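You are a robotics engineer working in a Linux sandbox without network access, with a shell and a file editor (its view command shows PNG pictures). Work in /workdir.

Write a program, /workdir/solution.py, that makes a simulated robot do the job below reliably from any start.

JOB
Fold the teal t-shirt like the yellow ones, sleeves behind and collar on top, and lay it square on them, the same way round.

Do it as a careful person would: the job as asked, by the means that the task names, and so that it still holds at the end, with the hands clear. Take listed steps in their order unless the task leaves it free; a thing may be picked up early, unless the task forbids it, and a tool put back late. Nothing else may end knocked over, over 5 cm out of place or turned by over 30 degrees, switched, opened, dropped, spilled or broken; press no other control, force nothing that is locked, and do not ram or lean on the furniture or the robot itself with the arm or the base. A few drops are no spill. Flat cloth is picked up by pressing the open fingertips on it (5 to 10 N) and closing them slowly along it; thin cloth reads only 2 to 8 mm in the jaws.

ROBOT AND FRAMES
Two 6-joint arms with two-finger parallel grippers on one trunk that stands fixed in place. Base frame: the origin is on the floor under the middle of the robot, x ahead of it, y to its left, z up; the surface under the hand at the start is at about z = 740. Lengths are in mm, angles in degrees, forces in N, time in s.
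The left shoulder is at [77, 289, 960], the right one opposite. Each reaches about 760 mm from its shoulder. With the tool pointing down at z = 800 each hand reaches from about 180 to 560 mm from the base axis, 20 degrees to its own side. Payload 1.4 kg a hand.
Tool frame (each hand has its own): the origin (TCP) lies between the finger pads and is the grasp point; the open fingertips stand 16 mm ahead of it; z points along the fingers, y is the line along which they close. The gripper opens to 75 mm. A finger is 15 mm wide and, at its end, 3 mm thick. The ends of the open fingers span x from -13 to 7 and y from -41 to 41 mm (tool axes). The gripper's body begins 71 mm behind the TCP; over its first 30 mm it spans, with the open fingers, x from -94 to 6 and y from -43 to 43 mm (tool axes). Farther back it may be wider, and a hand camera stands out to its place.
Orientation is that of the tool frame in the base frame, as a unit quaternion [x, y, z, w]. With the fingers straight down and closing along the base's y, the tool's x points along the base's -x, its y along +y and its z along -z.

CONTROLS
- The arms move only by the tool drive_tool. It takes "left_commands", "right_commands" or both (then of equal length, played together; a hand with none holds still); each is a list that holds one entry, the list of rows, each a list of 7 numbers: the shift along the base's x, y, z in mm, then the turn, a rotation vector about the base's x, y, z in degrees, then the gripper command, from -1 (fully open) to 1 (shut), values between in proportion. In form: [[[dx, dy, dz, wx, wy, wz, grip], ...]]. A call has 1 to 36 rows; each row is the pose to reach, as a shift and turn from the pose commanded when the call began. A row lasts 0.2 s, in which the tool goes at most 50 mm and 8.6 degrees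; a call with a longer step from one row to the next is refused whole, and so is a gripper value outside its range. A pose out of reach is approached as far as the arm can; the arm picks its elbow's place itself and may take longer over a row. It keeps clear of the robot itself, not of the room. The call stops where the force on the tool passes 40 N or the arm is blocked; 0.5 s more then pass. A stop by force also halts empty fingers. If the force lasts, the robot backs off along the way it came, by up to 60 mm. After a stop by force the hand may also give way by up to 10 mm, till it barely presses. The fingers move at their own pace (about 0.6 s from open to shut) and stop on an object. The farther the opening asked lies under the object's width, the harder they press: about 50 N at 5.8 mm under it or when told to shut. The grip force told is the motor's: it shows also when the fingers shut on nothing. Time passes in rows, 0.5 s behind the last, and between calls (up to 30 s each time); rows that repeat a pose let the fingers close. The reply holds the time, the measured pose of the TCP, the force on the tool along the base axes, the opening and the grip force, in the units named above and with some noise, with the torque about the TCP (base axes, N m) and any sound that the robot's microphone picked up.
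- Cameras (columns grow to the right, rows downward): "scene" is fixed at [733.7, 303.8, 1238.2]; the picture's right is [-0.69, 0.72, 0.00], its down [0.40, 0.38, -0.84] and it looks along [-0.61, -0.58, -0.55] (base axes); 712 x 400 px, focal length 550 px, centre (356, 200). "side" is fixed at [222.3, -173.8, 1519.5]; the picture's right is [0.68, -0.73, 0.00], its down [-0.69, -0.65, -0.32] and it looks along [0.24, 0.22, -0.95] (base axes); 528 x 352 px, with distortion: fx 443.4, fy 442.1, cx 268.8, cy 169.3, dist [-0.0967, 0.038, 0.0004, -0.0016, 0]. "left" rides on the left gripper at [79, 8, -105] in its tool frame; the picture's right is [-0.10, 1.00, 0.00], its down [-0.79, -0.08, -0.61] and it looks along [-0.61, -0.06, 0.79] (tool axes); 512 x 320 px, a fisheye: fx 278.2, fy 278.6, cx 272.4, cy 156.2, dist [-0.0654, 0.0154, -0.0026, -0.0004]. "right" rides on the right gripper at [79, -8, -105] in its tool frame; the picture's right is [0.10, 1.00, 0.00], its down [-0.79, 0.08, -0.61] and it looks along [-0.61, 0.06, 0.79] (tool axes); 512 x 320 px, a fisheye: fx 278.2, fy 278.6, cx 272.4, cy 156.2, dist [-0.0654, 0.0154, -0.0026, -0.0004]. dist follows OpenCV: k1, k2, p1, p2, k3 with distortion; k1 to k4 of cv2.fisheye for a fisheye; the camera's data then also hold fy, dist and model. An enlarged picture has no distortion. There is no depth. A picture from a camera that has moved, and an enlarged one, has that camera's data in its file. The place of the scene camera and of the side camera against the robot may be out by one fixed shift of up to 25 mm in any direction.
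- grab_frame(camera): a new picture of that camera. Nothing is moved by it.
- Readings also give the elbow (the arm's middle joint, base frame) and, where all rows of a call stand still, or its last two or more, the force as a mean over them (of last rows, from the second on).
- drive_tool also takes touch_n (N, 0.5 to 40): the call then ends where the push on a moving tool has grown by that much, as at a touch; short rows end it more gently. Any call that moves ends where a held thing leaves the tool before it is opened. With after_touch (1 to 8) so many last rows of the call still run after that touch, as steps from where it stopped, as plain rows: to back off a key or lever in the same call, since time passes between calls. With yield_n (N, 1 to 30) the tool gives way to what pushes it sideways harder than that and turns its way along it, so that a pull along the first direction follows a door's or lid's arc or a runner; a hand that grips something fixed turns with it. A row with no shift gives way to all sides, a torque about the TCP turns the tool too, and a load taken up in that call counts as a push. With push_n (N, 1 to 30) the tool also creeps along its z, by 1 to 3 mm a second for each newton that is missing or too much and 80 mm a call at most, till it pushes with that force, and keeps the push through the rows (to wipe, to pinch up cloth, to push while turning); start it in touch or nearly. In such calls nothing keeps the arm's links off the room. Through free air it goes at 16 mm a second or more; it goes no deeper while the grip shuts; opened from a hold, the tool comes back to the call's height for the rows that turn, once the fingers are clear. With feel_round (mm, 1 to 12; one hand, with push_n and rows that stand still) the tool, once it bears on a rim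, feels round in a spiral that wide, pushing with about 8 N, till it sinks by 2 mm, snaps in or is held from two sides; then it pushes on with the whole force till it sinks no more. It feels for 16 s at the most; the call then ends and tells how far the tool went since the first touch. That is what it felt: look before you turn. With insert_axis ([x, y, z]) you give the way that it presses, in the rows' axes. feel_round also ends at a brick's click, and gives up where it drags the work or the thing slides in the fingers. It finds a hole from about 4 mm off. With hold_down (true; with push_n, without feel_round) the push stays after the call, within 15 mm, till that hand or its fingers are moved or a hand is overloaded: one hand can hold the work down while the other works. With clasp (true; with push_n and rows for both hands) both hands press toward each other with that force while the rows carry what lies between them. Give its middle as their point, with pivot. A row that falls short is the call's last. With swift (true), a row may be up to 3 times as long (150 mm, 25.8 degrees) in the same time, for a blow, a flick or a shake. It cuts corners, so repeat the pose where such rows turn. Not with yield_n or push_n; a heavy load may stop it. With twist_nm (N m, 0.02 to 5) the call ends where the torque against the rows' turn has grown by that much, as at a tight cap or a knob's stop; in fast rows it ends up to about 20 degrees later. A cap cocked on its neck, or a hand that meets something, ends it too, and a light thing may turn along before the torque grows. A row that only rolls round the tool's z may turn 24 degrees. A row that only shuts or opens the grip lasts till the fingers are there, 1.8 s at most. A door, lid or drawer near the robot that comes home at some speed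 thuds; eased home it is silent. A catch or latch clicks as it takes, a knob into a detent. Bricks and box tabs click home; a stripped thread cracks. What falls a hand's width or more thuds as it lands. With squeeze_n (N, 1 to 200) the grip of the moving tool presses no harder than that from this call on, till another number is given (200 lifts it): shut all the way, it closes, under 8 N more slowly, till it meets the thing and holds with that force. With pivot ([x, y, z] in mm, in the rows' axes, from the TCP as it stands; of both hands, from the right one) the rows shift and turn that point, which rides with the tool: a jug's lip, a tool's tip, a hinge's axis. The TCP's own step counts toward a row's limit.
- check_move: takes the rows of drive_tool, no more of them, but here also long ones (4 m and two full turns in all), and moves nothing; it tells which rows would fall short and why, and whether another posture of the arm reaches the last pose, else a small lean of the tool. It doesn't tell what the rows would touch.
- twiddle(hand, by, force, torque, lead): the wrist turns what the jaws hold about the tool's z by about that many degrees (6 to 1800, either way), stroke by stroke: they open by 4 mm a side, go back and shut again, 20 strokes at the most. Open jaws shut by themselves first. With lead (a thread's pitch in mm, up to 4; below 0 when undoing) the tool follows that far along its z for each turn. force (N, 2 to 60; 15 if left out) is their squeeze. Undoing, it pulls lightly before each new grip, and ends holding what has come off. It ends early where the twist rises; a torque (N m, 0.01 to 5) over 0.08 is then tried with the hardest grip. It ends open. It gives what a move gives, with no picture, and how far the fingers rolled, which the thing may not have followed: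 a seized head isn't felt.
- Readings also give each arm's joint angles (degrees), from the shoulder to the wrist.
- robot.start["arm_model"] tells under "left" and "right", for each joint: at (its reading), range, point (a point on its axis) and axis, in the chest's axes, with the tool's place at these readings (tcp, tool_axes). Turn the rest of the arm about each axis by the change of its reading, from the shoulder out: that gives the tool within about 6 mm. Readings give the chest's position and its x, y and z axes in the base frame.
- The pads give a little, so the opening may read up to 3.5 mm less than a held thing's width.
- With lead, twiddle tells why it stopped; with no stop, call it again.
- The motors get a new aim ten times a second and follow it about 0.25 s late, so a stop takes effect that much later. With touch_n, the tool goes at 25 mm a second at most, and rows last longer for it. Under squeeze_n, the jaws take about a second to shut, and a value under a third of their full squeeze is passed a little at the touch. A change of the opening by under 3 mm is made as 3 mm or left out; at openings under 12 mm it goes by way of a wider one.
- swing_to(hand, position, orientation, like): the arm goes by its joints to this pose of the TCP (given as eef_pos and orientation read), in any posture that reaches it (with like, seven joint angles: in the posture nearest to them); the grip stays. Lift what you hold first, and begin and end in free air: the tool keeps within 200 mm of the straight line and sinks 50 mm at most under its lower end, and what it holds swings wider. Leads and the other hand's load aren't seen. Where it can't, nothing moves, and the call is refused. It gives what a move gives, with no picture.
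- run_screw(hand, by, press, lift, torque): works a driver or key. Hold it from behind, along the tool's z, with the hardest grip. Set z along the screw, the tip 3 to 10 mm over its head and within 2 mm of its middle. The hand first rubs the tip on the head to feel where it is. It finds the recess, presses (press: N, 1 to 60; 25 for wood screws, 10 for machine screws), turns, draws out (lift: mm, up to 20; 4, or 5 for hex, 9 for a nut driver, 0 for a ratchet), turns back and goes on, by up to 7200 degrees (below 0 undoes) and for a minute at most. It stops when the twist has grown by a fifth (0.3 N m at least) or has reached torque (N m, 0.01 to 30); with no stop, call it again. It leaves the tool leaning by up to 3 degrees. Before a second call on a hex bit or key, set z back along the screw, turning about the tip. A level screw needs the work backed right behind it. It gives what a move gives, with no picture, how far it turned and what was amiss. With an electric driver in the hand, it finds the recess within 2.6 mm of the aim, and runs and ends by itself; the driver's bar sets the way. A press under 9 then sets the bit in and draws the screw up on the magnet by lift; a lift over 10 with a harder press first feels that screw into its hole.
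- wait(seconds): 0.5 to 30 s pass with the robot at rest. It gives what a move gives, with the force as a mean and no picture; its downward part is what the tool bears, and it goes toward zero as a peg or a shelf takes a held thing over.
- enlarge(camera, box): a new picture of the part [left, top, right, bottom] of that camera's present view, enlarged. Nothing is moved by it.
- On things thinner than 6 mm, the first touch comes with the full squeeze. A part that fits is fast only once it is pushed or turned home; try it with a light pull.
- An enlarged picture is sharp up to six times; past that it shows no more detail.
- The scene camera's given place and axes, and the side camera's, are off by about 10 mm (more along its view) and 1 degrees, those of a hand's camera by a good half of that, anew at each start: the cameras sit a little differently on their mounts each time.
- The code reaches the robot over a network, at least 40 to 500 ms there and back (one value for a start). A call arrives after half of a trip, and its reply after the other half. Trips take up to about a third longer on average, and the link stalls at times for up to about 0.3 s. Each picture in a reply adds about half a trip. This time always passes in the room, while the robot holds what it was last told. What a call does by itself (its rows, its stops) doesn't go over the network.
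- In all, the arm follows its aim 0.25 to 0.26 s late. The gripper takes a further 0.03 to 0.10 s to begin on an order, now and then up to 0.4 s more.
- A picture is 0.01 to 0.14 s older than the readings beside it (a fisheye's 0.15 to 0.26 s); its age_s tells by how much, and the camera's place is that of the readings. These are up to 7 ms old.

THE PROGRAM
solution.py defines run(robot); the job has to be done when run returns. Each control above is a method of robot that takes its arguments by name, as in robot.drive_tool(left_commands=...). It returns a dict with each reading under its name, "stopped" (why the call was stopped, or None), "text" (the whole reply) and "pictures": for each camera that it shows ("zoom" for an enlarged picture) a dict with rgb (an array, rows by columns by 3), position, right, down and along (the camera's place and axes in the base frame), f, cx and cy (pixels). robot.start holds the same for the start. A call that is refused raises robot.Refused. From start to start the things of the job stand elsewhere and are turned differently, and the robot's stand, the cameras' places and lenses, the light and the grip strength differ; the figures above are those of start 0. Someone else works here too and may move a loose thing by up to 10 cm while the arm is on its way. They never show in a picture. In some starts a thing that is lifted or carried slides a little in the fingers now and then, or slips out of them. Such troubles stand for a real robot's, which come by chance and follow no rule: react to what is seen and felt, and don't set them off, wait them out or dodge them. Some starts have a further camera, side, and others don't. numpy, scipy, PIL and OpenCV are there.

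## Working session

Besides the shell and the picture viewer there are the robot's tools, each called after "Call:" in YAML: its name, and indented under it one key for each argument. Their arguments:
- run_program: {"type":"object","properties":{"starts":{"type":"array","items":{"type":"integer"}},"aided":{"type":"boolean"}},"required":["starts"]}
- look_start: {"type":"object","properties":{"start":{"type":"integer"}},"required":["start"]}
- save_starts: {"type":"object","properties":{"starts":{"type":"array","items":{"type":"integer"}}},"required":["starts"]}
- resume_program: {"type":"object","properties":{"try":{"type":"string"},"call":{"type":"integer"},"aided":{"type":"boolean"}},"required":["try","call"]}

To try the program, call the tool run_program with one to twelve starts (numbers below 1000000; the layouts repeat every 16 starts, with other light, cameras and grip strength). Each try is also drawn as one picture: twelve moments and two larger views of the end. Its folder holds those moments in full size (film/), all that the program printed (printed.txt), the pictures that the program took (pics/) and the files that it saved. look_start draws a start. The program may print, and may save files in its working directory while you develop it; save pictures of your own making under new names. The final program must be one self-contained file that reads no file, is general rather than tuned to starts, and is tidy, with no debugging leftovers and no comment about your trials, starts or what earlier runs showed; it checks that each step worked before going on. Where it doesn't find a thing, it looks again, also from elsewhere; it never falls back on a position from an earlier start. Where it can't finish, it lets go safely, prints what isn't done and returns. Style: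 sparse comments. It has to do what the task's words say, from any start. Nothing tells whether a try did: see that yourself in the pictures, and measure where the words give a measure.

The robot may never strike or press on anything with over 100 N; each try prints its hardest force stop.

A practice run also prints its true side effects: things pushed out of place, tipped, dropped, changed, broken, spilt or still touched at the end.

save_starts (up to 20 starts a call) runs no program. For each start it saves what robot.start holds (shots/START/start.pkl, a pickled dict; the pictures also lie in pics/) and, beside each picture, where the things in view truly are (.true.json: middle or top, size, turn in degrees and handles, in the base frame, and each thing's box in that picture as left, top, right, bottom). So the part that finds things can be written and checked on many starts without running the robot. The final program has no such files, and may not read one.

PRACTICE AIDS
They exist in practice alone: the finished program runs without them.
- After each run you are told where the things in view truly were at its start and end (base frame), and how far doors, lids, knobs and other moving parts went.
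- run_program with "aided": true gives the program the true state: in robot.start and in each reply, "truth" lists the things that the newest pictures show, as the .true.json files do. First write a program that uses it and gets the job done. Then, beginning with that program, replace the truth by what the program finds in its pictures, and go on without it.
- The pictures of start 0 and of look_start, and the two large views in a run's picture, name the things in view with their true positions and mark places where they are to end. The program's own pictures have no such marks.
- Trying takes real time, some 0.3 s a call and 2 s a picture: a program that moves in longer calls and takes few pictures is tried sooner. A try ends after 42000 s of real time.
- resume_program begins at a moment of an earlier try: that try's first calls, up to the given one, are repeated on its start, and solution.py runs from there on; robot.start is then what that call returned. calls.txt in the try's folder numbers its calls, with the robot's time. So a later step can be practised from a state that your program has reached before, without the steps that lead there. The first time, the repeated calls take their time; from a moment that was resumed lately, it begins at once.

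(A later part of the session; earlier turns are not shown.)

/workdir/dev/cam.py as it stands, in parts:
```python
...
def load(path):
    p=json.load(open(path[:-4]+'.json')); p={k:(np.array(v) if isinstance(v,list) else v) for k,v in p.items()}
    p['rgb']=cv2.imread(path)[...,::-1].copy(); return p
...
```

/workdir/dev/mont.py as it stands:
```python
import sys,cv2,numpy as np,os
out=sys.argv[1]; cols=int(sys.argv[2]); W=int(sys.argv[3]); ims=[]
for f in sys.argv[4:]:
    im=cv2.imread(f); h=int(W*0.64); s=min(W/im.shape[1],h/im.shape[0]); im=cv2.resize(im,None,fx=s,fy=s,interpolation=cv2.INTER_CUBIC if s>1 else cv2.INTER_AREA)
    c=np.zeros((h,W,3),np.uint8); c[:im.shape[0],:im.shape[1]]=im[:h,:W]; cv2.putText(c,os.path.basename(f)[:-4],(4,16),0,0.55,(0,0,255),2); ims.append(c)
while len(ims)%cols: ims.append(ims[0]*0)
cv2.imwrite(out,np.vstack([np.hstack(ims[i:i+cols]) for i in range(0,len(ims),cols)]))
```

```bash
cd /workdir; ls runs/008_start1 runs/008_start1/pics | head -80; cat runs/008_start1/log.txt | cut -c1-420
```

```text
runs/008_start1:
calls.txt
film
film.png
log.txt
pics
printed.txt
solution.py

runs/008_start1/pics:
000_left.json
000_left.png
000_right.json
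000_right.png
000_scene.json
000_scene.png
000_side.json
000_side.png
004_left.json
004_left.png
012_left.json
012_left.png
020_scene.json
020_scene.png
021_left.json
021_left.png
022_right.json
022_right.png
028_scene.json
028_scene.png
029_left.json
029_left.png
030_right.json
030_right.png
035_scene.json
035_scene.png
036_right.json
036_right.png
044_scene.json
044_scene.png
045_left.json
045_left.png
046_right.json
046_right.png
048_scene.json
048_scene.png
049_left.json
049_left.png
054_scene.json
054_scene.png
055_left.json
055_left.png
056_right.json
056_right.png
057_side.json
057_side.png
061_scene.json
061_scene.png
062_right.json
062_right.png
065_scene.json
065_scene.png
066_side.json
066_side.png
067_right.json
067_right.png
[1] approach t=2.6 real=7  
     l tip=[583.0, 100.0, 761.0] err=[1.0, -0.0, 15.0] [0.0, -0.0, 1.0] F=[1.4, -0.8, 1.5] w=75.0 
     r tip=[352.0, -130.0, 754.0] err=[-0.0, -0.0, 8.0] [0.0, 1.0, 0.0] F=[0.8, -1.2, 1.1] w=75.0
[2] turn t=9.5 real=326  
     l tip=[347.0, 123.0, 812.0] err=[4.0, 1.0, -8.0] [-0.0, -1.0, -0.0] F=[0.5, 0.9, -2.2] w=75.0 
     r tip=[591.0, -96.0, 799.0] err=[3.0, -4.0, -21.0] [-1.0, 0.0, -1.0] F=[-0.4, 0.2, -1.7] w=75.0
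   [3] truth {"centre":[471,15,742],"top_z":747,"own_corners":[[303,-213,742],[635,-218,743],[724,125,742],[220,132,742]],"lies_open":1,"neck":[472,215,742]} pile [([433.0, -386.0], -3.0), ([423.0, -389.0], 0.0)]
[4] press t=16.2 real=386  
     l tip=[385.0, 186.0, 743.0] err=[4.0, -0.0, 12.0] [0.0, -1.0, 1.0] F=[0.3, -0.3, 6.5] w=48.0 
     r tip=[380.0, -184.0, 742.0] err=[3.0, 2.0, 11.0] [0.0, -1.0, -1.0] F=[-0.4, -0.1, 6.0] w=46.6
[5] pinch t=28.3 real=927  
     l tip=[388.0, 185.0, 743.0] err=[8.0, -1.0, 13.0] [0.0, -1.0, 0.0] F=[-1.0, 0.3, 7.9] w=3.5 
     r tip=[381.0, -185.0, 742.0] err=[5.0, 1.0, 12.0] [0.0, -1.0, -1.0] F=[0.1, -1.0, 7.4] w=3.3
[6] fold t=33.2 real=1123  
     l tip=[295.0, 191.0, 753.0] err=[0.0, -5.0, 1.0] [-0.0, 1.0, -1.0] F=[1.6, 0.0, 3.6] w=3.5 
     r tip=[297.0, -178.0, 753.0] err=[2.0, 4.0, 1.0] [0.0, 1.0, 1.0] F=[0.8, -0.5, 3.3] w=3.3
[7] release t=35.5 real=1175  
     l tip=[275.0, 196.0, 841.0] err=[-0.0, 0.0, -5.0] [-0.0, 0.0, 0.0] F=[1.6, 1.3, -2.4] w=25.5 
     r tip=[275.0, -181.0, 841.0] err=[-0.0, 1.0, -5.0] [0.0, 0.0, 0.0] F=[2.0, -0.7, -3.3] w=25.3
   [8] truth {"centre":[398,23,745],"top_z":762,"own_corners":[[337,-209,742],[536,-206,742],[615,142,742],[411,119,741]],"lies_open":0.78,"neck":[361,222,742]} pile [([433.0, -386.0], -3.0), ([423.0, -389.0], 0.0)]
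[9] press t=39.0 real=1195  
     l tip=[462.0, 192.0, 743.0] err=[5.0, -2.0, 12.0] [0.0, -1.0, 0.0] F=[0.1, -0.6, 4.1] w=48.4 
     r tip=[470.0, -177.0, 743.0] err=[4.0, 1.0, 12.0] [-0.0, -1.0, -1.0] F=[0.0, 0.4, 3.3] w=48.4
[10] pinch t=41.1 real=1273  
     l tip=[455.0, 191.0, 743.0] err=[22.0, -2.0, 12.0] [-0.0, -4.0, -0.0] F=[7.2, -1.3, 5.1] w=4.0 
     r tip=[462.0, -176.0, 743.0] err=[21.0, 3.0, 12.0] [0.0, -4.0, -0.0] F=[6.1, 1.8, 4.0] w=3.1
[11] fold t=46.6 real=1441  
     l tip=[455.0, 194.0, 756.0] err=[-0.0, -2.0, 4.0] [0.0, -1.0, 0.0] F=[-6.2, 0.9, 0.2] w=4.0 
     r tip=[466.0, -177.0, 757.0] err=[2.0, 4.0, 5.0] [0.0, -2.0, -0.0] F=[-8.1, -1.2, -0.3] w=3.1
[12] release t=48.7 real=1494  
     l tip=[463.0, 194.0, 838.0] err=[3.0, -2.0, -13.0] [0.0, -0.0, -0.0] F=[-0.3, -1.6, -1.8] w=24.9 
     r tip=[472.0, -177.0, 838.0] err=[2.0, 4.0, -14.0] [-0.0, -0.0, -0.0] F=[-1.1, 0.7, -2.1] w=25.1
[13] go t=50.5 real=1498  
     l tip=[389.0, 150.0, 970.0] err=[9.0, -0.0, -0.0] [0.0, -1.0, -1.0] F=[5.4, -2.5, 3.3] w=75.0 
     r tip=[388.0, -99.0, 968.0] err=[8.0, 1.0, -2.0] [-0.0, -1.0, 2.0] F=[6.5, 3.4, 2.9] w=74.8
   [16] truth {"centre":[387,22,747],"top_z":765,"own_corners":[[348,-212,742],[449,-201,742],[341,134,745],[428,120,741]],"lies_open":0.55,"neck":[375,219,742]} pile [([433.0, -386.0], -3.0), ([423.0, -389.0], 0.0)]
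[17] approach t=57.0 real=1521  
     l tip=[358.0, 121.0, 758.0] err=[-2.0, -2.0, 8.0] [-0.0, 0.0, -1.0] F=[-0.1, -0.8, 2.1] w=75.0 
     r tip=[412.0, -130.0, 759.0] err=[-3.0, 5.0, 9.0] [1.0, 1.0, -0.0] F=[-0.2, 1.1, 2.1] w=74.8
[18] turn t=63.1 real=1771  
     l tip=[564.0, 140.0, 805.0] err=[-2.0, -4.0, -15.0] [-0.0, 1.0, 0.0] F=[-2.0, 0.1, -2.2] w=75.0 
     r tip=[309.0, 115.0, 801.0] err=[5.0, -3.0, -19.0] [-1.0, -0.0, 0.0] F=[0.2, 0.7, -1.1] w=74.8
[19] go t=66.4 real=1780  
     l tip=[433.0, 266.0, 958.0] err=[-2.0, -4.0, -12.0] [-0.0, 2.0, 1.0] F=[-0.9, -1.7, -3.6] w=75.0 
     r tip=[434.0, 20.0, 951.0] err=[-1.0, -0.0, -19.0] [-2.0, 1.0, -2.0] F=[0.0, 0.2, -4.0] w=74.8
   [22] truth {"centre":[473,120,746],"top_z":763,"own_corners":[[243,167,742],[247,74,742],[589,158,745],[568,70,741]],"lies_open":0.54,"neck":[670,118,742]} pile [([433.0, -386.0], -3.0), ([423.0, -389.0], 0.0)]
[23] down t=74.2 real=1803  
     l tip=[331.0, 299.0, 949.0] err=[1.0, -1.0, -1.0] [0.0, 1.0, -1.0] F=[4.5, -1.0, 2.4] w=75.0 
     r tip=[453.0, -517.0, 762.0] err=[-0.0, -3.0, 12.0] [-1.0, -0.0, 0.0] F=[0.0, -1.3, 2.2] w=74.8
[24] push t=80.5 real=1828  
     l tip=[331.0, 299.0, 949.0] err=[1.0, -1.0, -1.0] [0.0, 1.0, -1.0] F=[3.8, -1.5, 2.2] w=75.0 
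     r tip=[392.0, -256.0, 868.0] err=[-0.0, -0.0, -12.0] [-1.0, 0.0, -0.0] F=[-0.2, 2.0, -2.3] w=74.8
   [26] truth {"centre":[473,120,746],"top_z":763,"own_corners":[[243,167,742],[247,74,742],[589,158,745],[568,70,741]],"lies_open":0.54,"neck":[670,118,742]} pile [([400.0, -145.0], -4.0), ([391.0, -144.0], -2.0)]
[27] go t=84.7 real=1840  
     l tip=[330.0, 300.0, 949.0] err=[0.0, -0.0, -1.0] [0.0, 1.0, -1.0] F=[3.6, 0.0, 1.2] w=75.0 
     r tip=[390.0, -253.0, 898.0] err=[-3.0, 3.0, -2.0] [1.0, 1.0, -3.0] F=[-2.4, -1.4, -1.2] w=74.8
[28] press t=89.7 real=1887  
     l tip=[454.0, 183.0, 746.0] err=[7.0, 2.0, 12.0] [0.0, -1.0, 1.0] F=[0.8, -0.3, 3.2] w=62.9 
     r tip=[454.0, 59.0, 751.0] err=[8.0, 2.0, 17.0] [1.0, -2.0, -1.0] F=[0.2, 0.0, 3.6] w=62.7
[29] pinch t=97.4 real=2132  
     l tip=[455.0, 182.0, 746.0] err=[6.0, 0.0, 12.0] [-0.0, -2.0, 1.0] F=[-3.5, 0.4, 4.3] w=6.8 
     r tip=[455.0, 60.0, 751.0] err=[7.0, 3.0, 17.0] [1.0, -2.0, -1.0] F=[-2.0, -1.8, 4.9] w=5.3
[30] slide t=103.1 real=2405  
     l tip=[634.0, -90.0, 910.0] err=[1.0, -3.0, 10.0] [-1.0, -1.0, -1.0] F=[-10.6, 8.4, 0.1] w=6.6 
     r tip=[625.0, -219.0, 883.0] err=[-3.0, -1.0, -17.0] [-0.0, 3.0, -2.0] F=[7.7, 0.3, -0.9] w=5.1
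   [33] truth {"centre":[637,-134,810],"top_z":918,"own_corners":[[608,-52,742],[555,-144,742],[629,-123,746],[615,-151,754]],"lies_open":0.21,"neck":[712,-118,742]} pile [([400.0, -145.0], -4.0), ([391.0, -144.0], -2.0)]
[34] drag t=108.1 real=2594  
     l tip=[413.0, -78.0, 884.0] err=[0.0, 1.0, -11.0] [1.0, 1.0, -1.0] F=[4.1, -5.4, 0.4] w=6.6 
     r tip=[414.0, -208.0, 895.0] err=[5.0, 1.0, 0.0] [0.0, 0.0, 1.0] F=[4.1, -0.8, 0.8] w=5.1
   [36] truth {"centre":[465,-142,819],"top_z":908,"own_corners":[[522,-83,743],[534,-204,748],[516,-143,781],[505,-171,784]],"lies_open":0.22,"neck":[546,-153,742]} pile [([400.0, -145.0], -4.0), ([391.0, -144.0], -2.0)]
[37] lay t=111.8 real=2709  
     l tip=[301.0, -78.0, 815.0] err=[7.0, -2.0, 13.0] [-0.0, -1.0, -0.0] F=[0.5, -0.7, 3.1] w=6.6 
     r tip=[294.0, -205.0, 807.0] err=[5.0, 1.0, 5.0] [-0.0, -1.0, 1.0] F=[0.0, -1.8, 3.4] w=5.1
[38] release t=113.9 real=2767  
     l tip=[284.0, -61.0, 888.0] err=[5.0, -3.0, -7.0] [-0.0, -0.0, -0.0] F=[0.9, 1.0, -3.3] w=35.4 
     r tip=[283.0, -219.0, 895.0] err=[10.0, 3.0, -0.0] [0.0, -3.0, -1.0] F=[-0.5, 2.5, -1.8] w=35.0
[39] go t=115.6 real=2772  
     l tip=[410.0, -18.0, 1011.0] err=[19.0, -14.0, 11.0] [-4.0, -6.0, 0.0] F=[-3.5, 3.6, -0.5] w=74.6 
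     r tip=[410.0, -243.0, 999.0] err=[19.0, 12.0, -1.0] [2.0, -6.0, 2.0] F=[-1.9, -0.1, -1.9] w=75.0
   [42] truth {"centre":[373,-139,791],"top_z":815,"own_corners":[[467,-78,789],[470,-204,790],[436,-141,791],[426,-168,786]],"lies_open":0.32,"neck":[486,-150,784]} pile [([400.0, -145.0], -4.0), ([391.0, -144.0], -2.0)]
   [43] truth {"centre":[373,-139,791],"top_z":815,"own_corners":[[467,-78,789],[470,-204,790],[436,-141,791],[426,-168,786]],"lies_open":0.32,"neck":[486,-150,784]} pile [([400.0, -145.0], -4.0), ([391.0, -144.0], -2.0)]
[44] down t=123.7 real=2805  
     l tip=[332.0, 301.0, 948.0] err=[2.0, 1.0, -2.0] [1.0, 1.0, 0.0] F=[5.3, -1.2, 1.8] w=74.6 
     r tip=[389.0, -16.0, 763.0] err=[-0.0, 2.0, 13.0] [1.0, -0.0, -1.0] F=[-1.2, -0.7, 2.1] w=75.0
[45] push t=130.0 real=2943  
     l tip=[331.0, 301.0, 948.0] err=[1.0, 1.0, -2.0] [0.0, 1.0, 0.0] F=[4.5, -0.9, 1.7] w=74.6 
     r tip=[421.0, -255.0, 868.0] err=[0.0, -1.0, -12.0] [1.0, 0.0, 0.0] F=[0.2, -1.6, -2.8] w=75.0
   [47] truth {"centre":[382,-371,791],"top_z":815,"own_corners":[[486,-328,789],[465,-452,789],[442,-384,790],[428,-409,786]],"lies_open":0.31,"neck":[490,-402,783]} pile [([405.0, -382.0], -12.0), ([398.0, -379.0], -13.0)]
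[48] go t=134.2 real=2955  
     l tip=[331.0, 301.0, 948.0] err=[1.0, 1.0, -2.0] [0.0, 1.0, 0.0] F=[5.5, -0.7, 1.7] w=74.6 
     r tip=[419.0, -257.0, 894.0] err=[-1.0, -3.0, -6.0] [-1.0, 2.0, 3.0] F=[6.9, 1.2, 0.6] w=75.0
[49] go t=136.7 real=2960  
     l tip=[331.0, 301.0, 948.0] err=[1.0, 1.0, -2.0] [0.0, 1.0, 0.0] F=[4.4, -0.5, 1.6] w=74.6 
     r tip=[414.0, -292.0, 989.0] err=[1.0, 4.0, -11.0] [1.0, 1.0, 3.0] F=[-0.1, 0.8, -3.1] w=75.0
   [52] truth {"centre":[382,-371,791],"top_z":815,"own_corners":[[486,-328,789],[465,-452,789],[442,-384,790],[428,-409,786]],"lies_open":0.31,"neck":[490,-402,783]} pile [([405.0, -382.0], -12.0), ([398.0, -379.0], -13.0)]
```

```bash
cd /workdir; P=runs/008_start1/pics; python3 dev/mont.py /tmp/m.png 3 512 $P/000_left.png $P/000_right.png $P/004_left.png $P/012_left.png $P/021_left.png $P/022_right.png $P/029_left.png $P/030_right.png $P/036_right.png $P/055_left.png $P/056_right.png $P/067_right.png; python3 dev/mont.py /tmp/m2.png 2 712 $P/020_scene.png $P/035_scene.png $P/044_scene.png $P/048_scene.png $P/054_scene.png $P/065_scene.png
```

```text
(no output)
```

View /tmp/m.png

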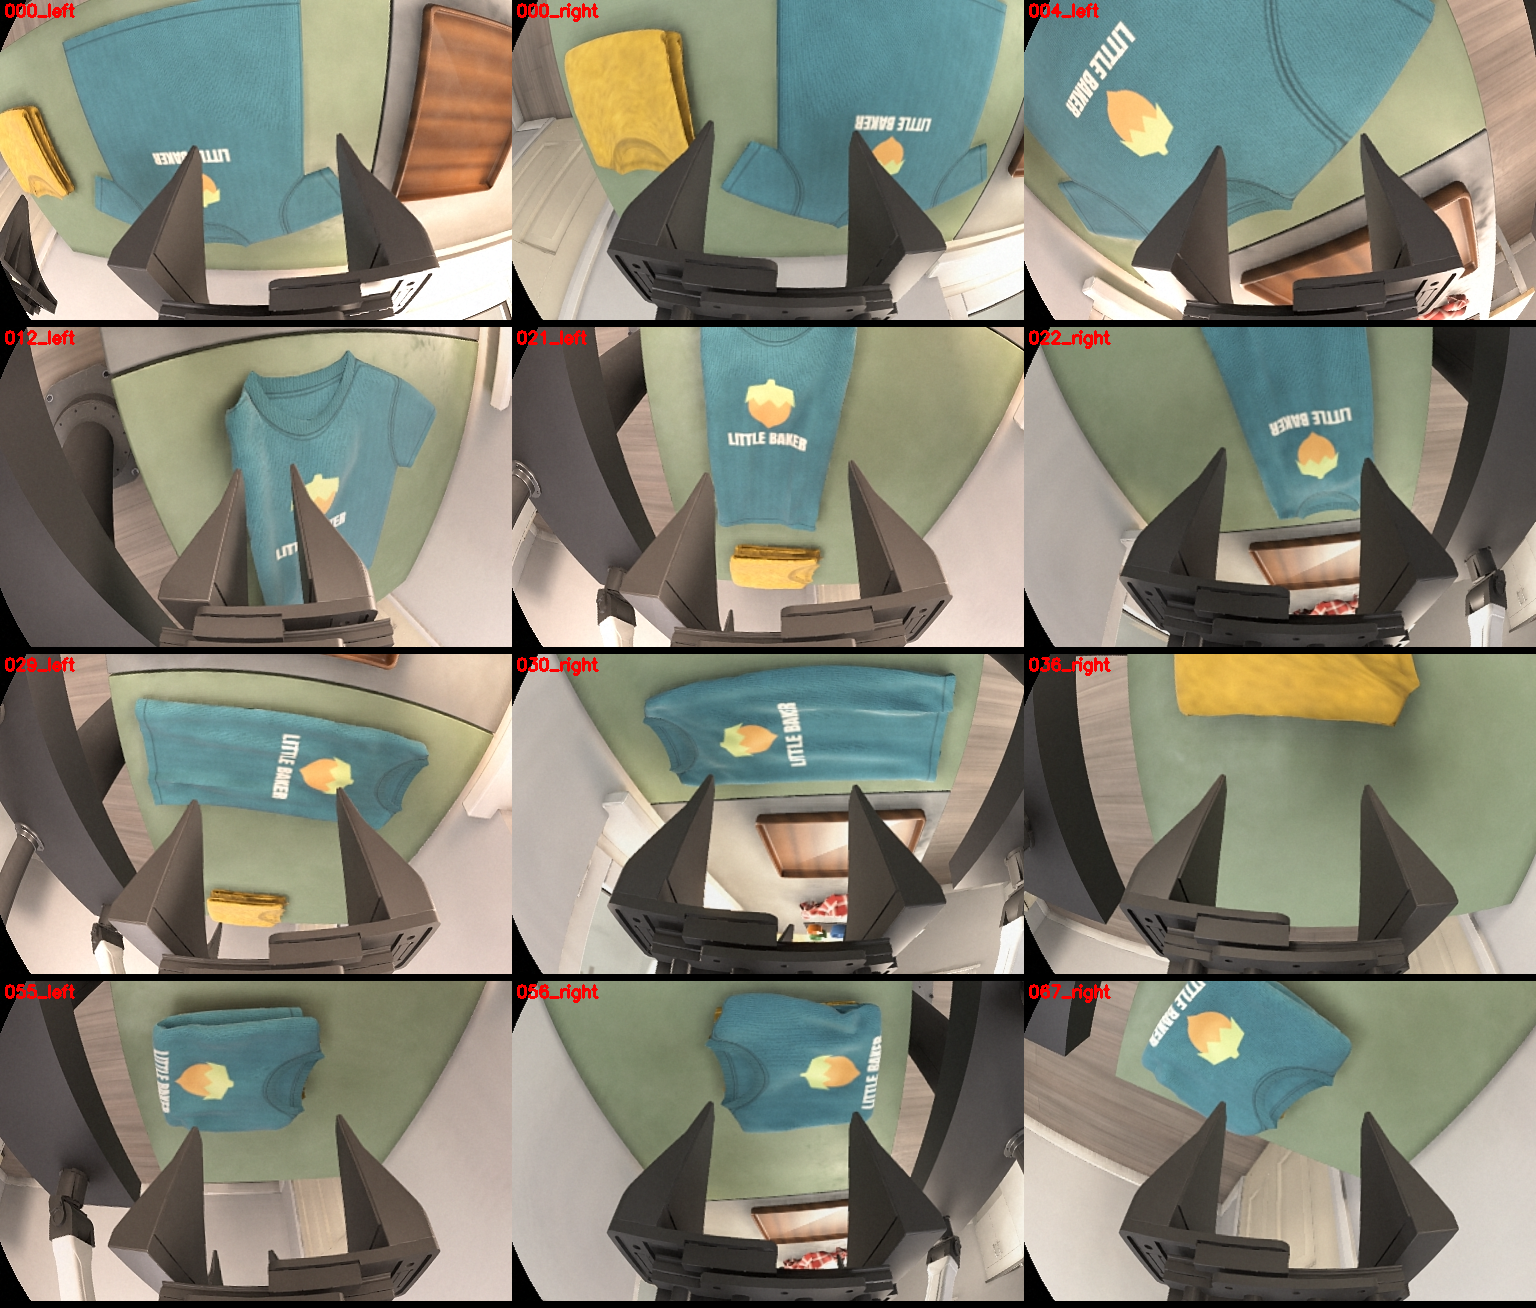

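View /tmp/m2.png

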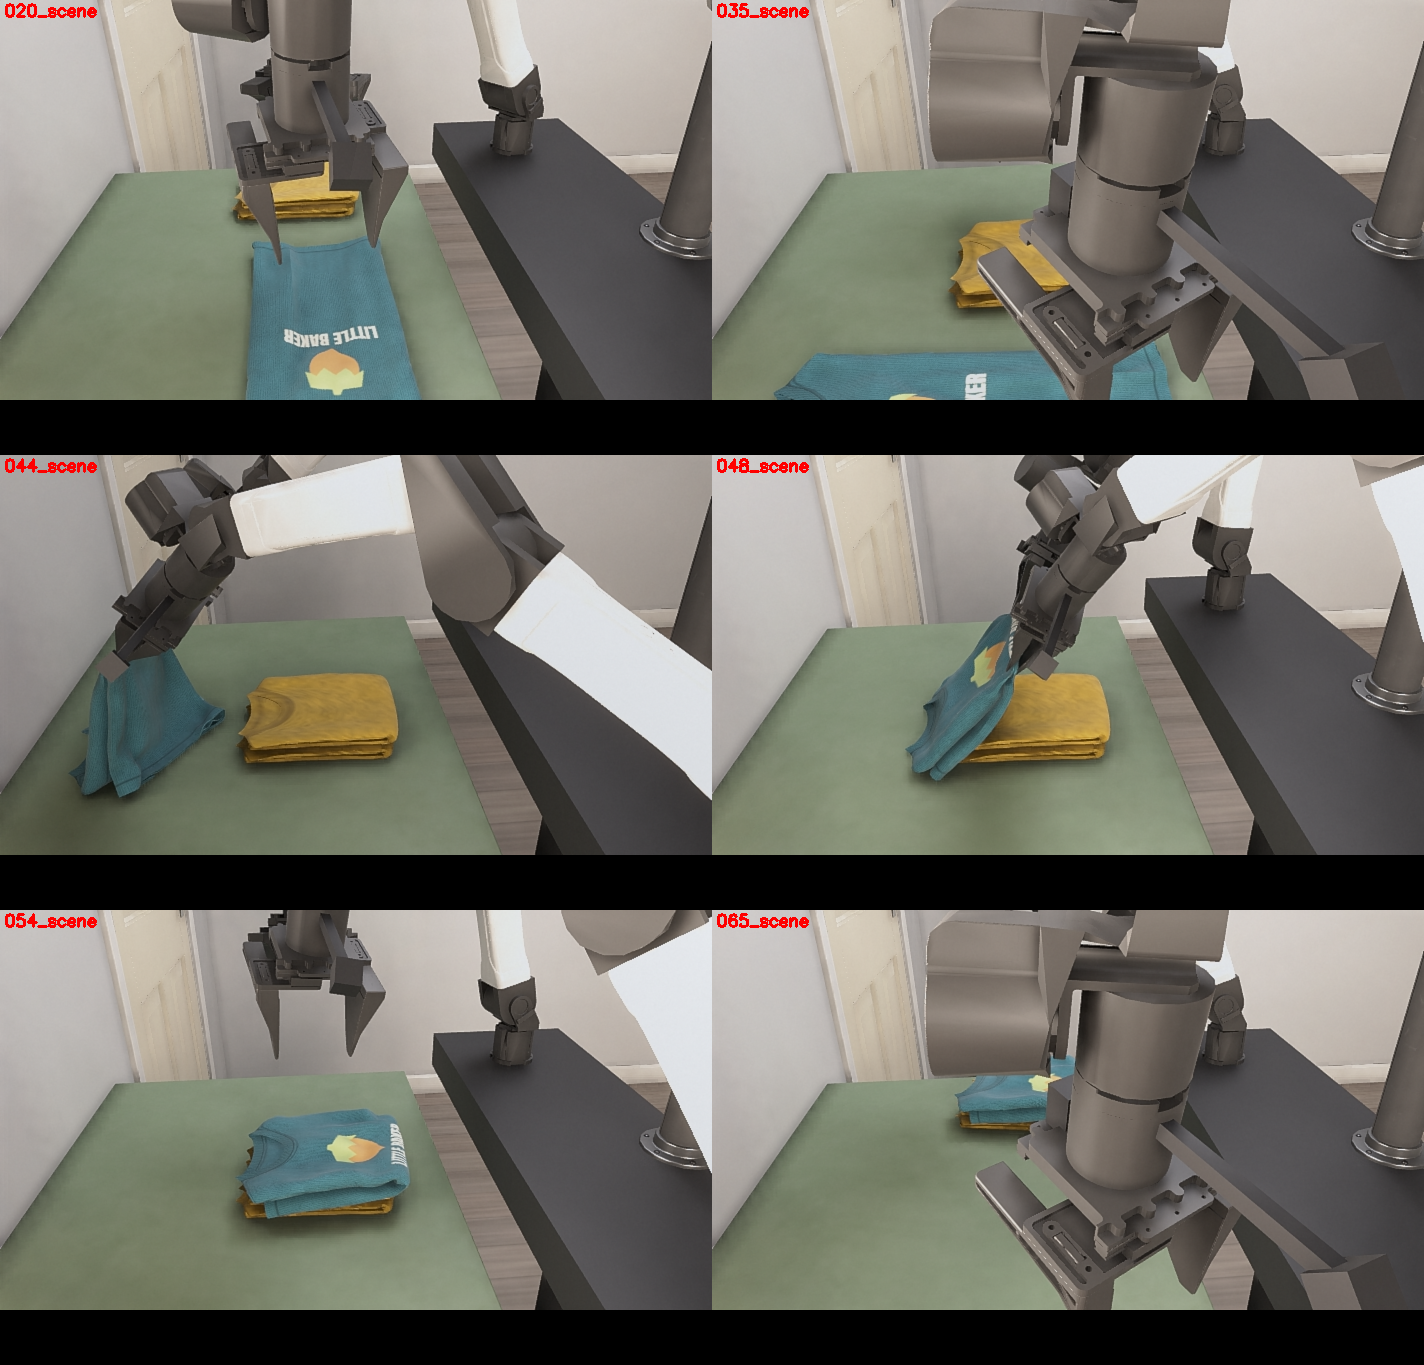

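```bash
cd /workdir; for d in runs/008_start*; do echo == $d; grep -A3 -E "\] (down|push) " $d/log.txt | grep -E "down|push| r tip|truth" | sed -E 's/truth.*pile/pile/; s/real=[0-9]+//; s/w=7.*//' | cut -c1-150; done 2>&1 | head -120
```

```text
== runs/008_start1
[23] down t=74.2   
     r tip=[453.0, -517.0, 762.0] err=[-0.0, -3.0, 12.0] [-1.0, -0.0, 0.0] F=[0.0, -1.3, 2.2] 
[24] push t=80.5   
     r tip=[392.0, -256.0, 868.0] err=[-0.0, -0.0, -12.0] [-1.0, 0.0, -0.0] F=[-0.2, 2.0, -2.3] 
   [26] pile [([400.0, -145.0], -4.0), ([391.0, -144.0], -2.0)]
[44] down t=123.7   
     r tip=[389.0, -16.0, 763.0] err=[-0.0, 2.0, 13.0] [1.0, -0.0, -1.0] F=[-1.2, -0.7, 2.1] 
[45] push t=130.0   
     r tip=[421.0, -255.0, 868.0] err=[0.0, -1.0, -12.0] [1.0, 0.0, 0.0] F=[0.2, -1.6, -2.8] 
   [47] pile [([405.0, -382.0], -12.0), ([398.0, -379.0], -13.0)]
== runs/008_start113
[34] down t=88.0   
     r tip=[470.0, -518.0, 759.0] err=[1.0, -4.0, 9.0] [-1.0, -1.0, 1.0] F=[-0.2, -0.2, 3.2] 
[35] push t=92.3  stopped in row 17 (right hand): the force on the tool passed its limit at 40 N (the readings are from after the stop); the commanded
     r tip=[388.0, -279.0, 741.0] err=[56.0, -106.0, -139.0] [-3.0, -2.0, -1.0] F=[-4.2, 2.2, 0.5] 
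   [37] pile [([375.0, -183.0], -5.0), ([365.0, -180.0], -3.0)]
[52] down t=121.6   
     r tip=[351.0, -22.0, 754.0] err=[0.0, 14.0, 4.0] [-5.0, -1.0, -2.0] F=[-7.7, 1.6, 31.6] 
[53] push t=123.5  stopped in row 6 (right hand): the force on the tool passed its limit at 42 N (the readings are from after the stop); the commanded
     r tip=[359.0, -27.0, 763.0] err=[-56.0, 227.0, -117.0] [2.0, -2.0, 3.0] F=[-4.1, -5.8, 6.0] 
   [55] pile [([385.0, -170.0], 1.0), ([355.0, -106.0], 9.0)]
== runs/008_start129
[34] down t=83.0   
     r tip=[462.0, -514.0, 752.0] err=[-4.0, -0.0, 2.0] [-0.0, 0.0, 1.0] F=[-3.0, 2.1, 1.6] 
[35] push t=90.2   
     r tip=[342.0, -179.0, 862.0] err=[-0.0, -0.0, -18.0] [-0.0, -0.0, -0.0] F=[-0.8, 1.6, -3.1] 
   [37] pile [([345.0, -69.0], -4.0), ([335.0, -68.0], -3.0)]
[51] down t=122.0   
     r tip=[229.0, 30.0, 830.0] err=[-1.0, -1.0, 80.0] [0.0, 1.0, -1.0] F=[1.1, 1.1, 1.4] 
[52] push t=129.3   
     r tip=[418.0, -253.0, 941.0] err=[4.0, 1.0, 61.0] [0.0, 0.0, 0.0] F=[0.9, -0.6, -3.6] 
   [54] pile [([298.0, -79.0], 20.0), ([257.0, -140.0], 48.0)]
== runs/008_start145
[34] down t=80.0   
     r tip=[309.0, -433.0, 831.0] err=[-155.0, 81.0, 81.0] [20.0, 24.0, -73.0] F=[-0.4, 0.1, 2.1] 
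[35] push t=80.8   
     r tip=[309.0, -428.0, 831.0] err=[-38.0, -249.0, -49.0] [21.0, 25.0, -76.0] F=[0.4, -1.1, 1.0] 
   [37] pile [([433.0, -386.0], -3.0), ([423.0, -389.0], 0.0)]
[53] down t=108.4   
     r tip=[639.0, -325.0, 926.0] err=[115.0, -270.0, 176.0] [-10.0, -38.0, -46.0] F=[-8.4, -3.6, -1.0] 
[54] push t=109.5   
     r tip=[633.0, -333.0, 929.0] err=[144.0, -76.0, 49.0] [-17.0, -40.0, -29.0] F=[-6.5, -0.3, -0.6] 
   [56] pile [([509.0, -190.0], 15.0), ([534.0, -153.0], 35.0)]
== runs/008_start161
[34] down t=86.9   
     r tip=[475.0, -517.0, 757.0] err=[-0.0, -2.0, 7.0] [-1.0, -1.0, 1.0] F=[-0.2, -0.5, 2.1] 
[35] push t=91.8  stopped in row 21 (right hand): the force on the tool passed its limit at 40 N (the readings are from after the stop); the commanded
     r tip=[354.0, -220.0, 741.0] err=[34.0, -41.0, -139.0] [-2.0, -1.0, -1.0] F=[-2.8, 2.1, 0.4] 
   [37] pile [([348.0, -125.0], -4.0), ([339.0, -123.0], -3.0)]
[51] down t=123.7   
     r tip=[301.0, 21.0, 780.0] err=[1.0, -2.0, 30.0] [0.0, 0.0, -0.0] F=[-1.3, 0.2, 8.5] 
[52] push t=125.7  stopped in row 6 (right hand): the force on the tool passed its limit at 144 N (the readings are from after the stop); the commande
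     r tip=[319.0, -27.0, 774.0] err=[-95.0, 227.0, -106.0] [-0.0, -2.0, 10.0] F=[0.8, -1.3, -3.3] 
   [54] pile [([380.0, -174.0], 17.0), ([367.0, -221.0], 50.0)]
== runs/008_start17
[23] down t=56.7   
     r tip=[455.0, -517.0, 762.0] err=[1.0, -4.0, 12.0] [-1.0, -1.0, 1.0] F=[0.5, -1.2, 1.8] 
[24] push t=62.8   
     r tip=[392.0, -257.0, 869.0] err=[-0.0, -1.0, -11.0] [-1.0, 0.0, -0.0] F=[-0.4, 1.4, -3.1] 
   [26] pile [([400.0, -145.0], -4.0), ([390.0, -144.0], -2.0)]
[44] down t=99.5   
     r tip=[390.0, -16.0, 765.0] err=[0.0, 2.0, 15.0] [1.0, -0.0, -1.0] F=[0.4, 0.4, 2.1] 
[45] push t=105.4   
     r tip=[422.0, -255.0, 868.0] err=[1.0, -1.0, -12.0] [0.0, 1.0, 0.0] F=[-0.1, -1.6, -1.9] 
   [47] pile [([405.0, -385.0], -18.0), ([390.0, -144.0], -2.0)]
== runs/008_start177
[34] down t=93.1   
     r tip=[461.0, -517.0, 759.0] err=[-1.0, -3.0, 9.0] [-1.0, -1.0, 1.0] F=[-0.5, -0.1, 2.1] 
[35] push t=100.2   
     r tip=[353.0, -178.0, 866.0] err=[3.0, -2.0, -14.0] [-1.0, -0.0, 0.0] F=[0.2, 0.5, -2.3] 
   [37] pile [([353.0, -67.0], -3.0), ([343.0, -66.0], -1.0)]
[52] down t=128.3   
     r tip=[326.0, 60.0, 882.0] err=[-3.0, -0.0, 132.0] [9.0, -5.0, -1.0] F=[-6.2, -9.0, -2.2] 
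[53] push t=135.4   
     r tip=[414.0, -256.0, 998.0] err=[4.0, -2.0, 118.0] [7.0, -6.0, 1.0] F=[-0.1, -1.2, -3.1] 
   [55] pile [([352.0, -67.0], -3.0), ([340.0, -65.0], -1.0)]
== runs/008_start33
[23] down t=59.6   
     r tip=[454.0, -515.0, 762.0] err=[0.0, -2.0, 12.0] [-1.0, 0.0, 1.0] F=[0.0, -1.4, 2.4] 
[24] push t=65.8   
     r tip=[394.0, -256.0, 871.0] err=[1.0, -0.0, -9.0] [-1.0, 0.0, -0.0] F=[0.5, 0.9, -3.0] 
   [26] pile [([398.0, -143.0], -4.0), ([388.0, -142.0], -2.0)]
[40] down t=98.2   
     r tip=[388.0, -13.0, 766.0] err=[1.0, 3.0, 16.0] [1.0, -0.0, -1.0] F=[0.7, 0.5, 1.5] 
[41] push t=104.3   
     r tip=[420.0, -254.0, 867.0] err=[-0.0, 0.0, -13.0] [1.0, 1.0, 0.0] F=[-0.9, -1.3, -3.5] 
   [43] pile [([403.0, -384.0], -14.0), ([393.0, -384.0], -16.0)]
== runs/008_start49
[34] down t=67.9   
     r tip=[338.0, -403.0, 876.0] err=[-120.0, 110.0, 126.0] [11.0, 28.0, -60.0] F=[0.1, -0.5, 2.6] 
[35] push t=68.7   
     r tip=[335.0, -398.0, 872.0] err=[-28.0, -220.0, -8.0] [11.0, 29.0, -63.0] F=[0.9, -2.4, 1.8] 
   [37] pile [([433.0, -386.0], -3.0), ([423.0, -389.0], 0.0)]
[51] down t=94.5   
     r tip=[444.0, -500.0, 942.0] err=[12.0, -258.0, 192.0] [-27.0, -55.0, -123.0] F=[-8.6, 0.2, -0.8] 
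[52] push t=96.0   
     r tip=[449.0, -522.0, 944.0] err=[3.0, -267.0, 64.0] [-29.0, -54.0, -119.0] F=[-11.7, 2.8, -3.6] 
   [54] pile [([434.0, -368.0], 3.0), ([423.0, -373.0], 6.0)]
== runs/008_start65
[34] down t=71.5   
     r tip=[449.0, -524.0, 755.0] err=[-9.0, -11.0, 5.0] [1.0, 1.0, 2.0] F=[-0.6, -0.8, 2.7] 
[35] push t=76.6  stopped in row 23 (right hand): the force on the tool passed its limit at 40 N (the readings are from after the stop); the commanded
     r tip=[377.0, -199.0, 742.0] err=[15.0, -24.0, -138.0] [-1.0, -0.0, -1.0] F=[-3.7, 0.9, 0.2] 
   [37] pile [([373.0, -100.0], -5.0), ([365.0, -97.0], -4.0)]
[51] down t=104.2   
     r tip=[288.0, 22.0, 763.0] err=[4.0, -6.0, 13.0] [1.0, 1.0, -1.0] F=[0.7, 0.6, 3.9] 
[52] push t=111.2   
     r tip=[418.0, -261.0, 867.0] err=[4.0, -7.0, -13.0] [1.0, 1.0, 0.0] F=[0.2, -1.6, -2.8] 
   [54] pile [([367.0, -382.0], -26.0), ([294.0, -371.0], -6.0)]
== runs/008_start81
[34] down t=76.2   
     r tip=[468.0, -520.0, 764.0] err=[1.0, -6.0, 14.0] [0.0, 0.0, 0.0] F=[-0.3, 0.8, 1.3] 
[35] push t=83.2   
     r tip=[339.0, -176.0, 870.0] err=[1.0, -3.0, -10.0] [1.0, 0.0, -1.0] F=[0.1, 0.5, -3.6] 
   [37] pile [([345.0, -68.0], -6.0), ([335.0, -64.0], -4.0)]
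[52] down t=110.0   
     r tip=[339.0, 64.0, 759.0] err=[1.0, 1.0, 9.0] [-0.0, -1.0, -1.0] F=[-4.0, -5.2, 2.2] 
[53] push t=117.1   
     r tip=[404.0, -259.0, 868.0] err=[1.0, -5.0, -12.0] [-1.0, -0.0, -0.0] F=[0.2, -0.6, -2.5] 
```

```bash
cd /workdir; python3 - <<'E'
import json,glob
for s in (1,5,7):
    for f in sorted(glob.glob(f'shots/{s}/pics/*right*.true.json')):
        for t in json.load(open(f))['things']: print(s,{k:v for k,v in t.items()})
E
python3 - <<'E'
from PIL import Image
ims=[]
for s in (0,3,5,7,13,9):
    im=Image.open(f'/workdir/shots/{s}/pics/000_right.png').convert('RGB').crop((0,0,300,230)).resize((600,460),Image.LANCZOS); ims.append(im)
W=Image.new('RGB',(1800,920))
for i,im in enumerate(ims): W.paste(im,(600*(i%3),460*(i//3)))
W.save('/tmp/m.png')
E
```

```text
1 {'name': 'teal t-shirt', 'centre': [474.0, -15.0, 742.0], 'corners': [[243.0, 152.0, 742.0], [243.0, -181.0, 742.0], [589.0, -267.0, 743.0], [589.0, 237.0, 743.0]], 'top_z': 748.0, 'own_corners': [[243.0, 152.0, 742.0], [243.0, -181.0, 742.0], [589.0, -267.0, 743.0], [589.0, 237.0, 743.0]], 'lies_open': 1.0, 'neck': [677.0, -15.0, 742.0], 'box': [210, -43, 518, 228]}
1 {'name': 'folded yellow t-shirt', 'centre': [423.0, -389.0, 771.0], 'size': [189.0, 229.0, 21.0], 'yaw': -90.0, 'tilt': 0, 'foot_top_z': [761.0, 782.0], 'box': [43, 18, 186, 177]}
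1 {'name': 'folded yellow t-shirt', 'centre': [433.0, -386.0, 750.0], 'size': [189.0, 229.0, 21.0], 'yaw': -93.0, 'tilt': 0, 'foot_top_z': [738.0, 762.0], 'box': [142, 26, 191, 147]}
1 {'name': 'wooden tray', 'centre': [403.0, 425.0, 752.0], 'size': [245.0, 320.0, 25.0], 'yaw': -90.0, 'tilt': 0, 'foot_top_z': [740.0, 765.0], 'box': [468, -7, 567, 178]}
5 {'name': 'teal t-shirt', 'centre': [524.0, 85.0, 742.0], 'corners': [[293.0, 252.0, 742.0], [293.0, -81.0, 742.0], [639.0, -167.0, 743.0], [639.0, 337.0, 743.0]], 'top_z': 748.0, 'own_corners': [[293.0, 252.0, 742.0], [293.0, -81.0, 742.0], [639.0, -167.0, 743.0], [639.0, 337.0, 743.0]], 'lies_open': 1.0, 'neck': [727.0, 85.0, 742.0], 'box': [197, 67, 464, 269]}
5 {'name': 'wooden tray', 'centre': [453.0, 525.0, 752.0], 'size': [245.0, 320.0, 25.0], 'yaw': -90.0, 'tilt': 0, 'foot_top_z': [740.0, 765.0], 'box': [445, 112, 560, 245]}
5 {'name': 'folded yellow t-shirt', 'centre': [523.0, -301.0, 771.0], 'size': [189.0, 229.0, 21.0], 'yaw': -88.0, 'tilt': 0, 'foot_top_z': [761.0, 782.0], 'box': [51, 147, 150, 242]}
5 {'name': 'folded yellow t-shirt', 'centre': [533.0, -297.0, 750.0], 'size': [189.0, 229.0, 21.0], 'yaw': -91.0, 'tilt': 0, 'foot_top_z': [738.0, 762.0], 'box': [62, 141, 155, 206]}
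7 {'name': 'teal t-shirt', 'centre': [424.0, 85.0, 742.0], 'corners': [[193.0, 252.0, 742.0], [193.0, -81.0, 742.0], [539.0, -167.0, 743.0], [539.0, 337.0, 743.0]], 'top_z': 748.0, 'own_corners': [[193.0, 252.0, 742.0], [193.0, -81.0, 742.0], [539.0, -167.0, 743.0], [539.0, 337.0, 743.0]], 'lies_open': 1.0, 'neck': [627.0, 85.0, 742.0], 'box': [206, -41, 498, 196]}
7 {'name': 'folded yellow t-shirt', 'centre': [306.0, -248.0, 771.0], 'size': [189.0, 229.0, 21.0], 'yaw': -93.0, 'tilt': 0, 'foot_top_z': [761.0, 782.0], 'box': [56, -48, 216, 121]}
7 {'name': 'folded yellow t-shirt', 'centre': [316.0, -248.0, 750.0], 'size': [189.0, 229.0, 21.0], 'yaw': -95.0, 'tilt': 0, 'foot_top_z': [738.0, 762.0], 'box': [177, -31, 217, 109]}
7 {'name': 'wooden tray', 'centre': [353.0, 525.0, 752.0], 'size': [245.0, 320.0, 25.0], 'yaw': -90.0, 'tilt': 0, 'foot_top_z': [740.0, 765.0], 'box': [449, 1, 567, 167]}
```

View /tmp/m.png

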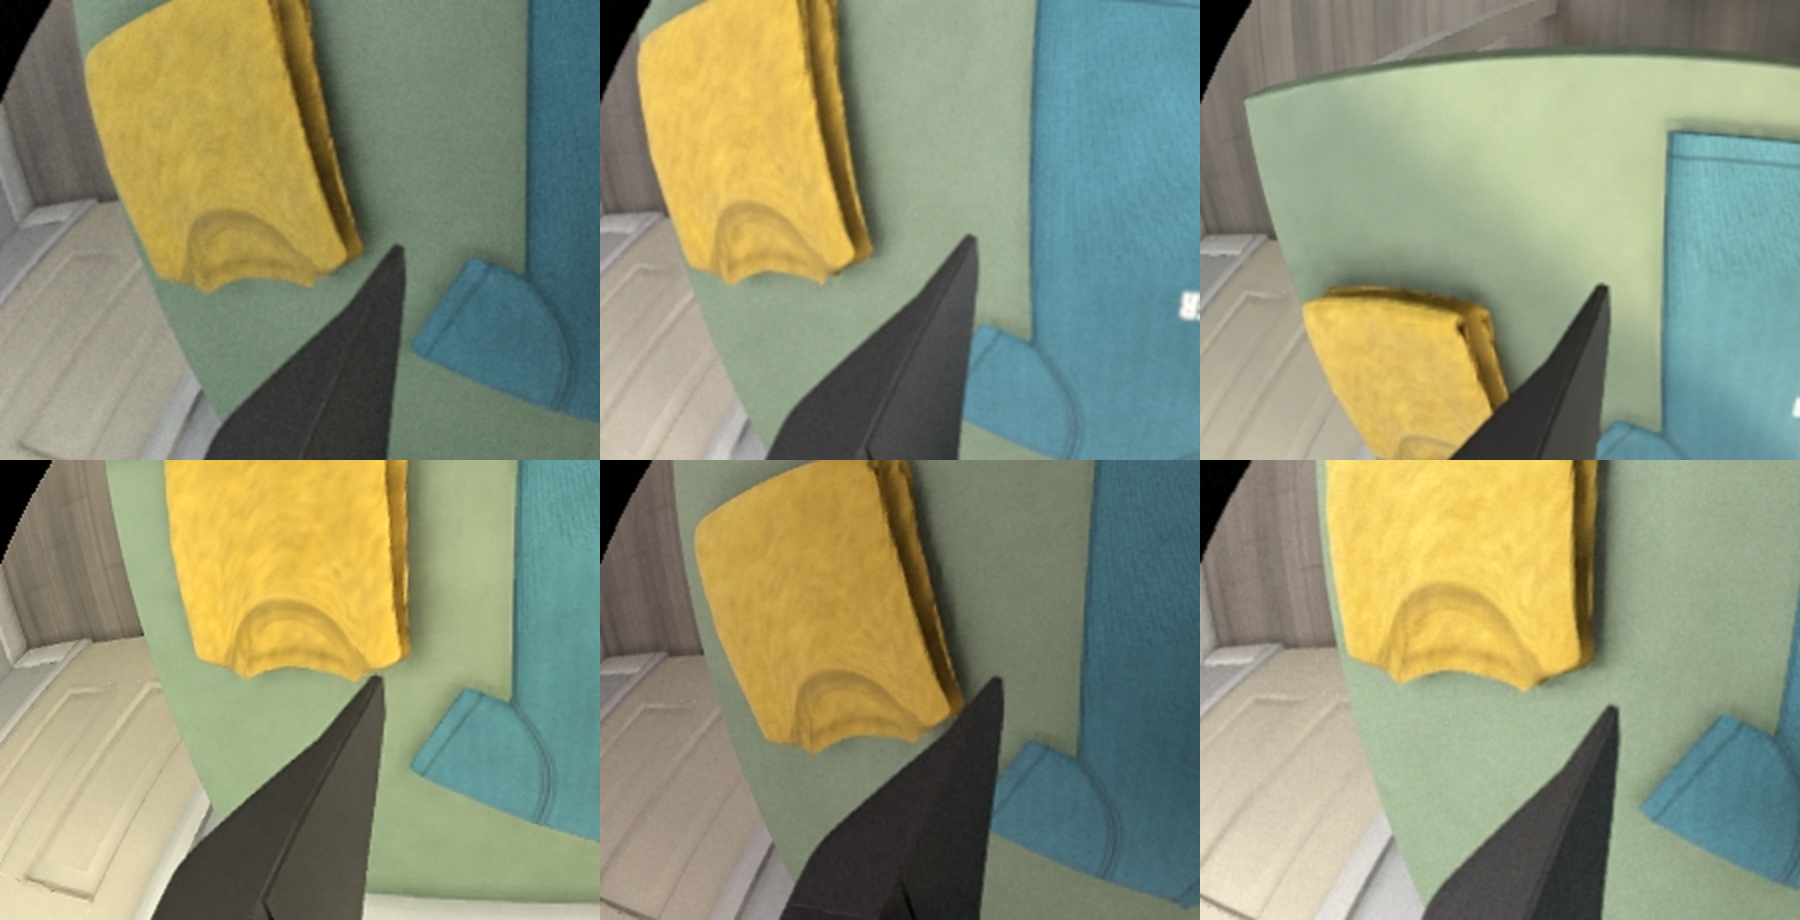

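```bash
cd /workdir; head -c 1500 runs/008_start129/calls.txt; echo; grep -h -o "stopped in.*" runs/00[5-8]*/log.txt runs/00[5-8]*/printed.txt | sed -E 's/[0-9]+/N/g' | sort | uniq -c | sort -rn | cut -c1-700; python3 - <<'E'
import pickle
s=pickle.load(open('/workdir/shots/1/start.pkl','rb')); print(s.keys()); print(s['pictures']['left'].keys()); print(s.get('text','')[:1500])
r=pickle.load(open('/workdir/runs/009_start0/rec.pkl','rb'))
print([k for t,k in r if t.startswith('touch')][0].keys())
E
grep -n -i -E "short|near|block" runs/008_start129/calls.txt runs/008_start49/calls.txt runs/008_start145/calls.txt| cut -c1-600 | head
```

```text
1 2.5 s drive_tool
2 9.4 s drive_tool
3 9.8 s grab_frame
4 15.4 s drive_tool
5 18.4 s drive_tool
6 23.4 s drive_tool
7 25.4 s drive_tool
8 25.8 s grab_frame
9 28.8 s drive_tool
10 30.9 s drive_tool
11 36.3 s drive_tool
12 38.4 s drive_tool
13 40.0 s drive_tool
14 40.4 s grab_frame
15 40.9 s grab_frame
16 41.4 s grab_frame
17 46.4 s drive_tool
18 51.9 s drive_tool
19 55.0 s drive_tool
20 55.3 s grab_frame
21 55.9 s grab_frame
22 56.4 s grab_frame
23 59.5 s drive_tool
24 63.6 s drive_tool
25 67.1 s drive_tool
26 67.5 s grab_frame
27 68.0 s grab_frame
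28 71.6 s drive_tool
29 73.7 s drive_tool
30 75.4 s drive_tool
31 75.7 s grab_frame
32 76.2 s grab_frame
33 76.7 s grab_frame
34 83.0 s drive_tool
35 90.2 s drive_tool
36 90.6 s grab_frame
37 91.1 s grab_frame
38 94.3 s drive_tool
39 99.1 s drive_tool
40 103.2 s drive_tool
41 107.1 s drive_tool
42 107.4 s grab_frame
43 108.0 s grab_frame
44 110.6 s drive_tool
45 111.8 s drive_tool
46 113.9 s drive_tool
47 114.2 s grab_frame
48 114.7 s grab_frame
49 115.2 s grab_frame
50 115.7 s grab_frame
51 122.0 s drive_tool
52 129.3 s drive_tool
53 129.7 s grab_frame
54 130.2 s grab_frame
55 133.4 s drive_tool
56 134.7 s drive_tool
57 135.0 s grab_frame
58 135.5 s grab_frame
59 136.0 s grab_frame

      9 stopped in row N (right hand): the force on the tool passed its limit at N N (the readings are from after the stop); the commanded pose is now the measured one 
      3 stopped in row N (left hand): the force on the tool passed its limit at N N (the readings are from after the stop); the commanded pose is now the measured one 
      1 stopped in row N (left hand): the arm was blocked (arm near the robot's body); the commanded pose is now the measured one 
      1 stopped in row N (left hand): the arm was blocked (arm near the other arm); the commanded pose is now the measured one 
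dict_keys(['stopped', 'text', 't', 'left_eef_pos', 'left_orientation', 'left_contact_force', 'left_ft_torque', 'left_gripper_width', 'left_grip_force', 'left_joint angles', 'left_elbow', 'right_eef_pos', 'right_orientation', 'right_contact_force', 'right_ft_torque', 'right_gripper_width', 'right_grip_force', 'right_joint angles', 'right_elbow', 'chest position', 'chest axes', 'pictures', 'arm_model'])
dict_keys(['position', 'right', 'down', 'along', 'f', 'cx', 'cy', 'fy', 'dist', 'model', 'age_s', 'rgb'])
t: 0.0
left_eef_pos: [314.6, 114.4, 951.5]
left_orientation: [0.002, 1.0, 0.002, 0.003]
left_contact_force: [0.8, -0.1, -0.4]
left_ft_torque: [-0.02, 0.0, -0.03]
left_gripper_width: 75.0
left_grip_force: 0.1
left_joint angles: [32.0, 17.5, 0.0, 90.7, 71.6, 90.3, 31.8]
left_elbow: [143.9, 247.0, 1212.1]
right_eef_pos: [353.3, -175.4, 952.2]
right_orientation: [-0.004, 1.0, 0.007, 0.002]
right_contact_force: [-0.9, 0.6, 0.1]
right_ft_torque: [-0.02, 0.01, 0.02]
right_gripper_width: 75.0
right_grip_force: 0.1
right_joint angles: [20.0, 19.1, 0.0, 88.6, 72.0, 89.3, 19.7]
right_elbow: [160.0, -263.8, 1210.1]
chest position: [0.0, -0.0, 960.1]
chest axes: [[1.0, 0.0, 0.0], [0.0, 1.0, 0.0], [0.0, 0.0, 1.0]]
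dict_keys(['stopped', 't', 'left_eef_pos', 'left_orientation', 'left_contact_force', 'left_mean force', 'left_ft_torque', 'left_gripper_width', 'left_grip_force', 'left_joint angles', 'left_elbow', 'right_eef_pos', 'right_orientation', 'right_contact_force', 'right_mean force', 'right_ft_torque', 'right_gripper_width', 'right_grip_force', 'right_joint angles', 'right_elbow', "left joints allow a turn about the tool's z of", "right joints allow a turn about the tool's z of", 'chest position', 'chest axes', 'truth', 'pictures'])
```

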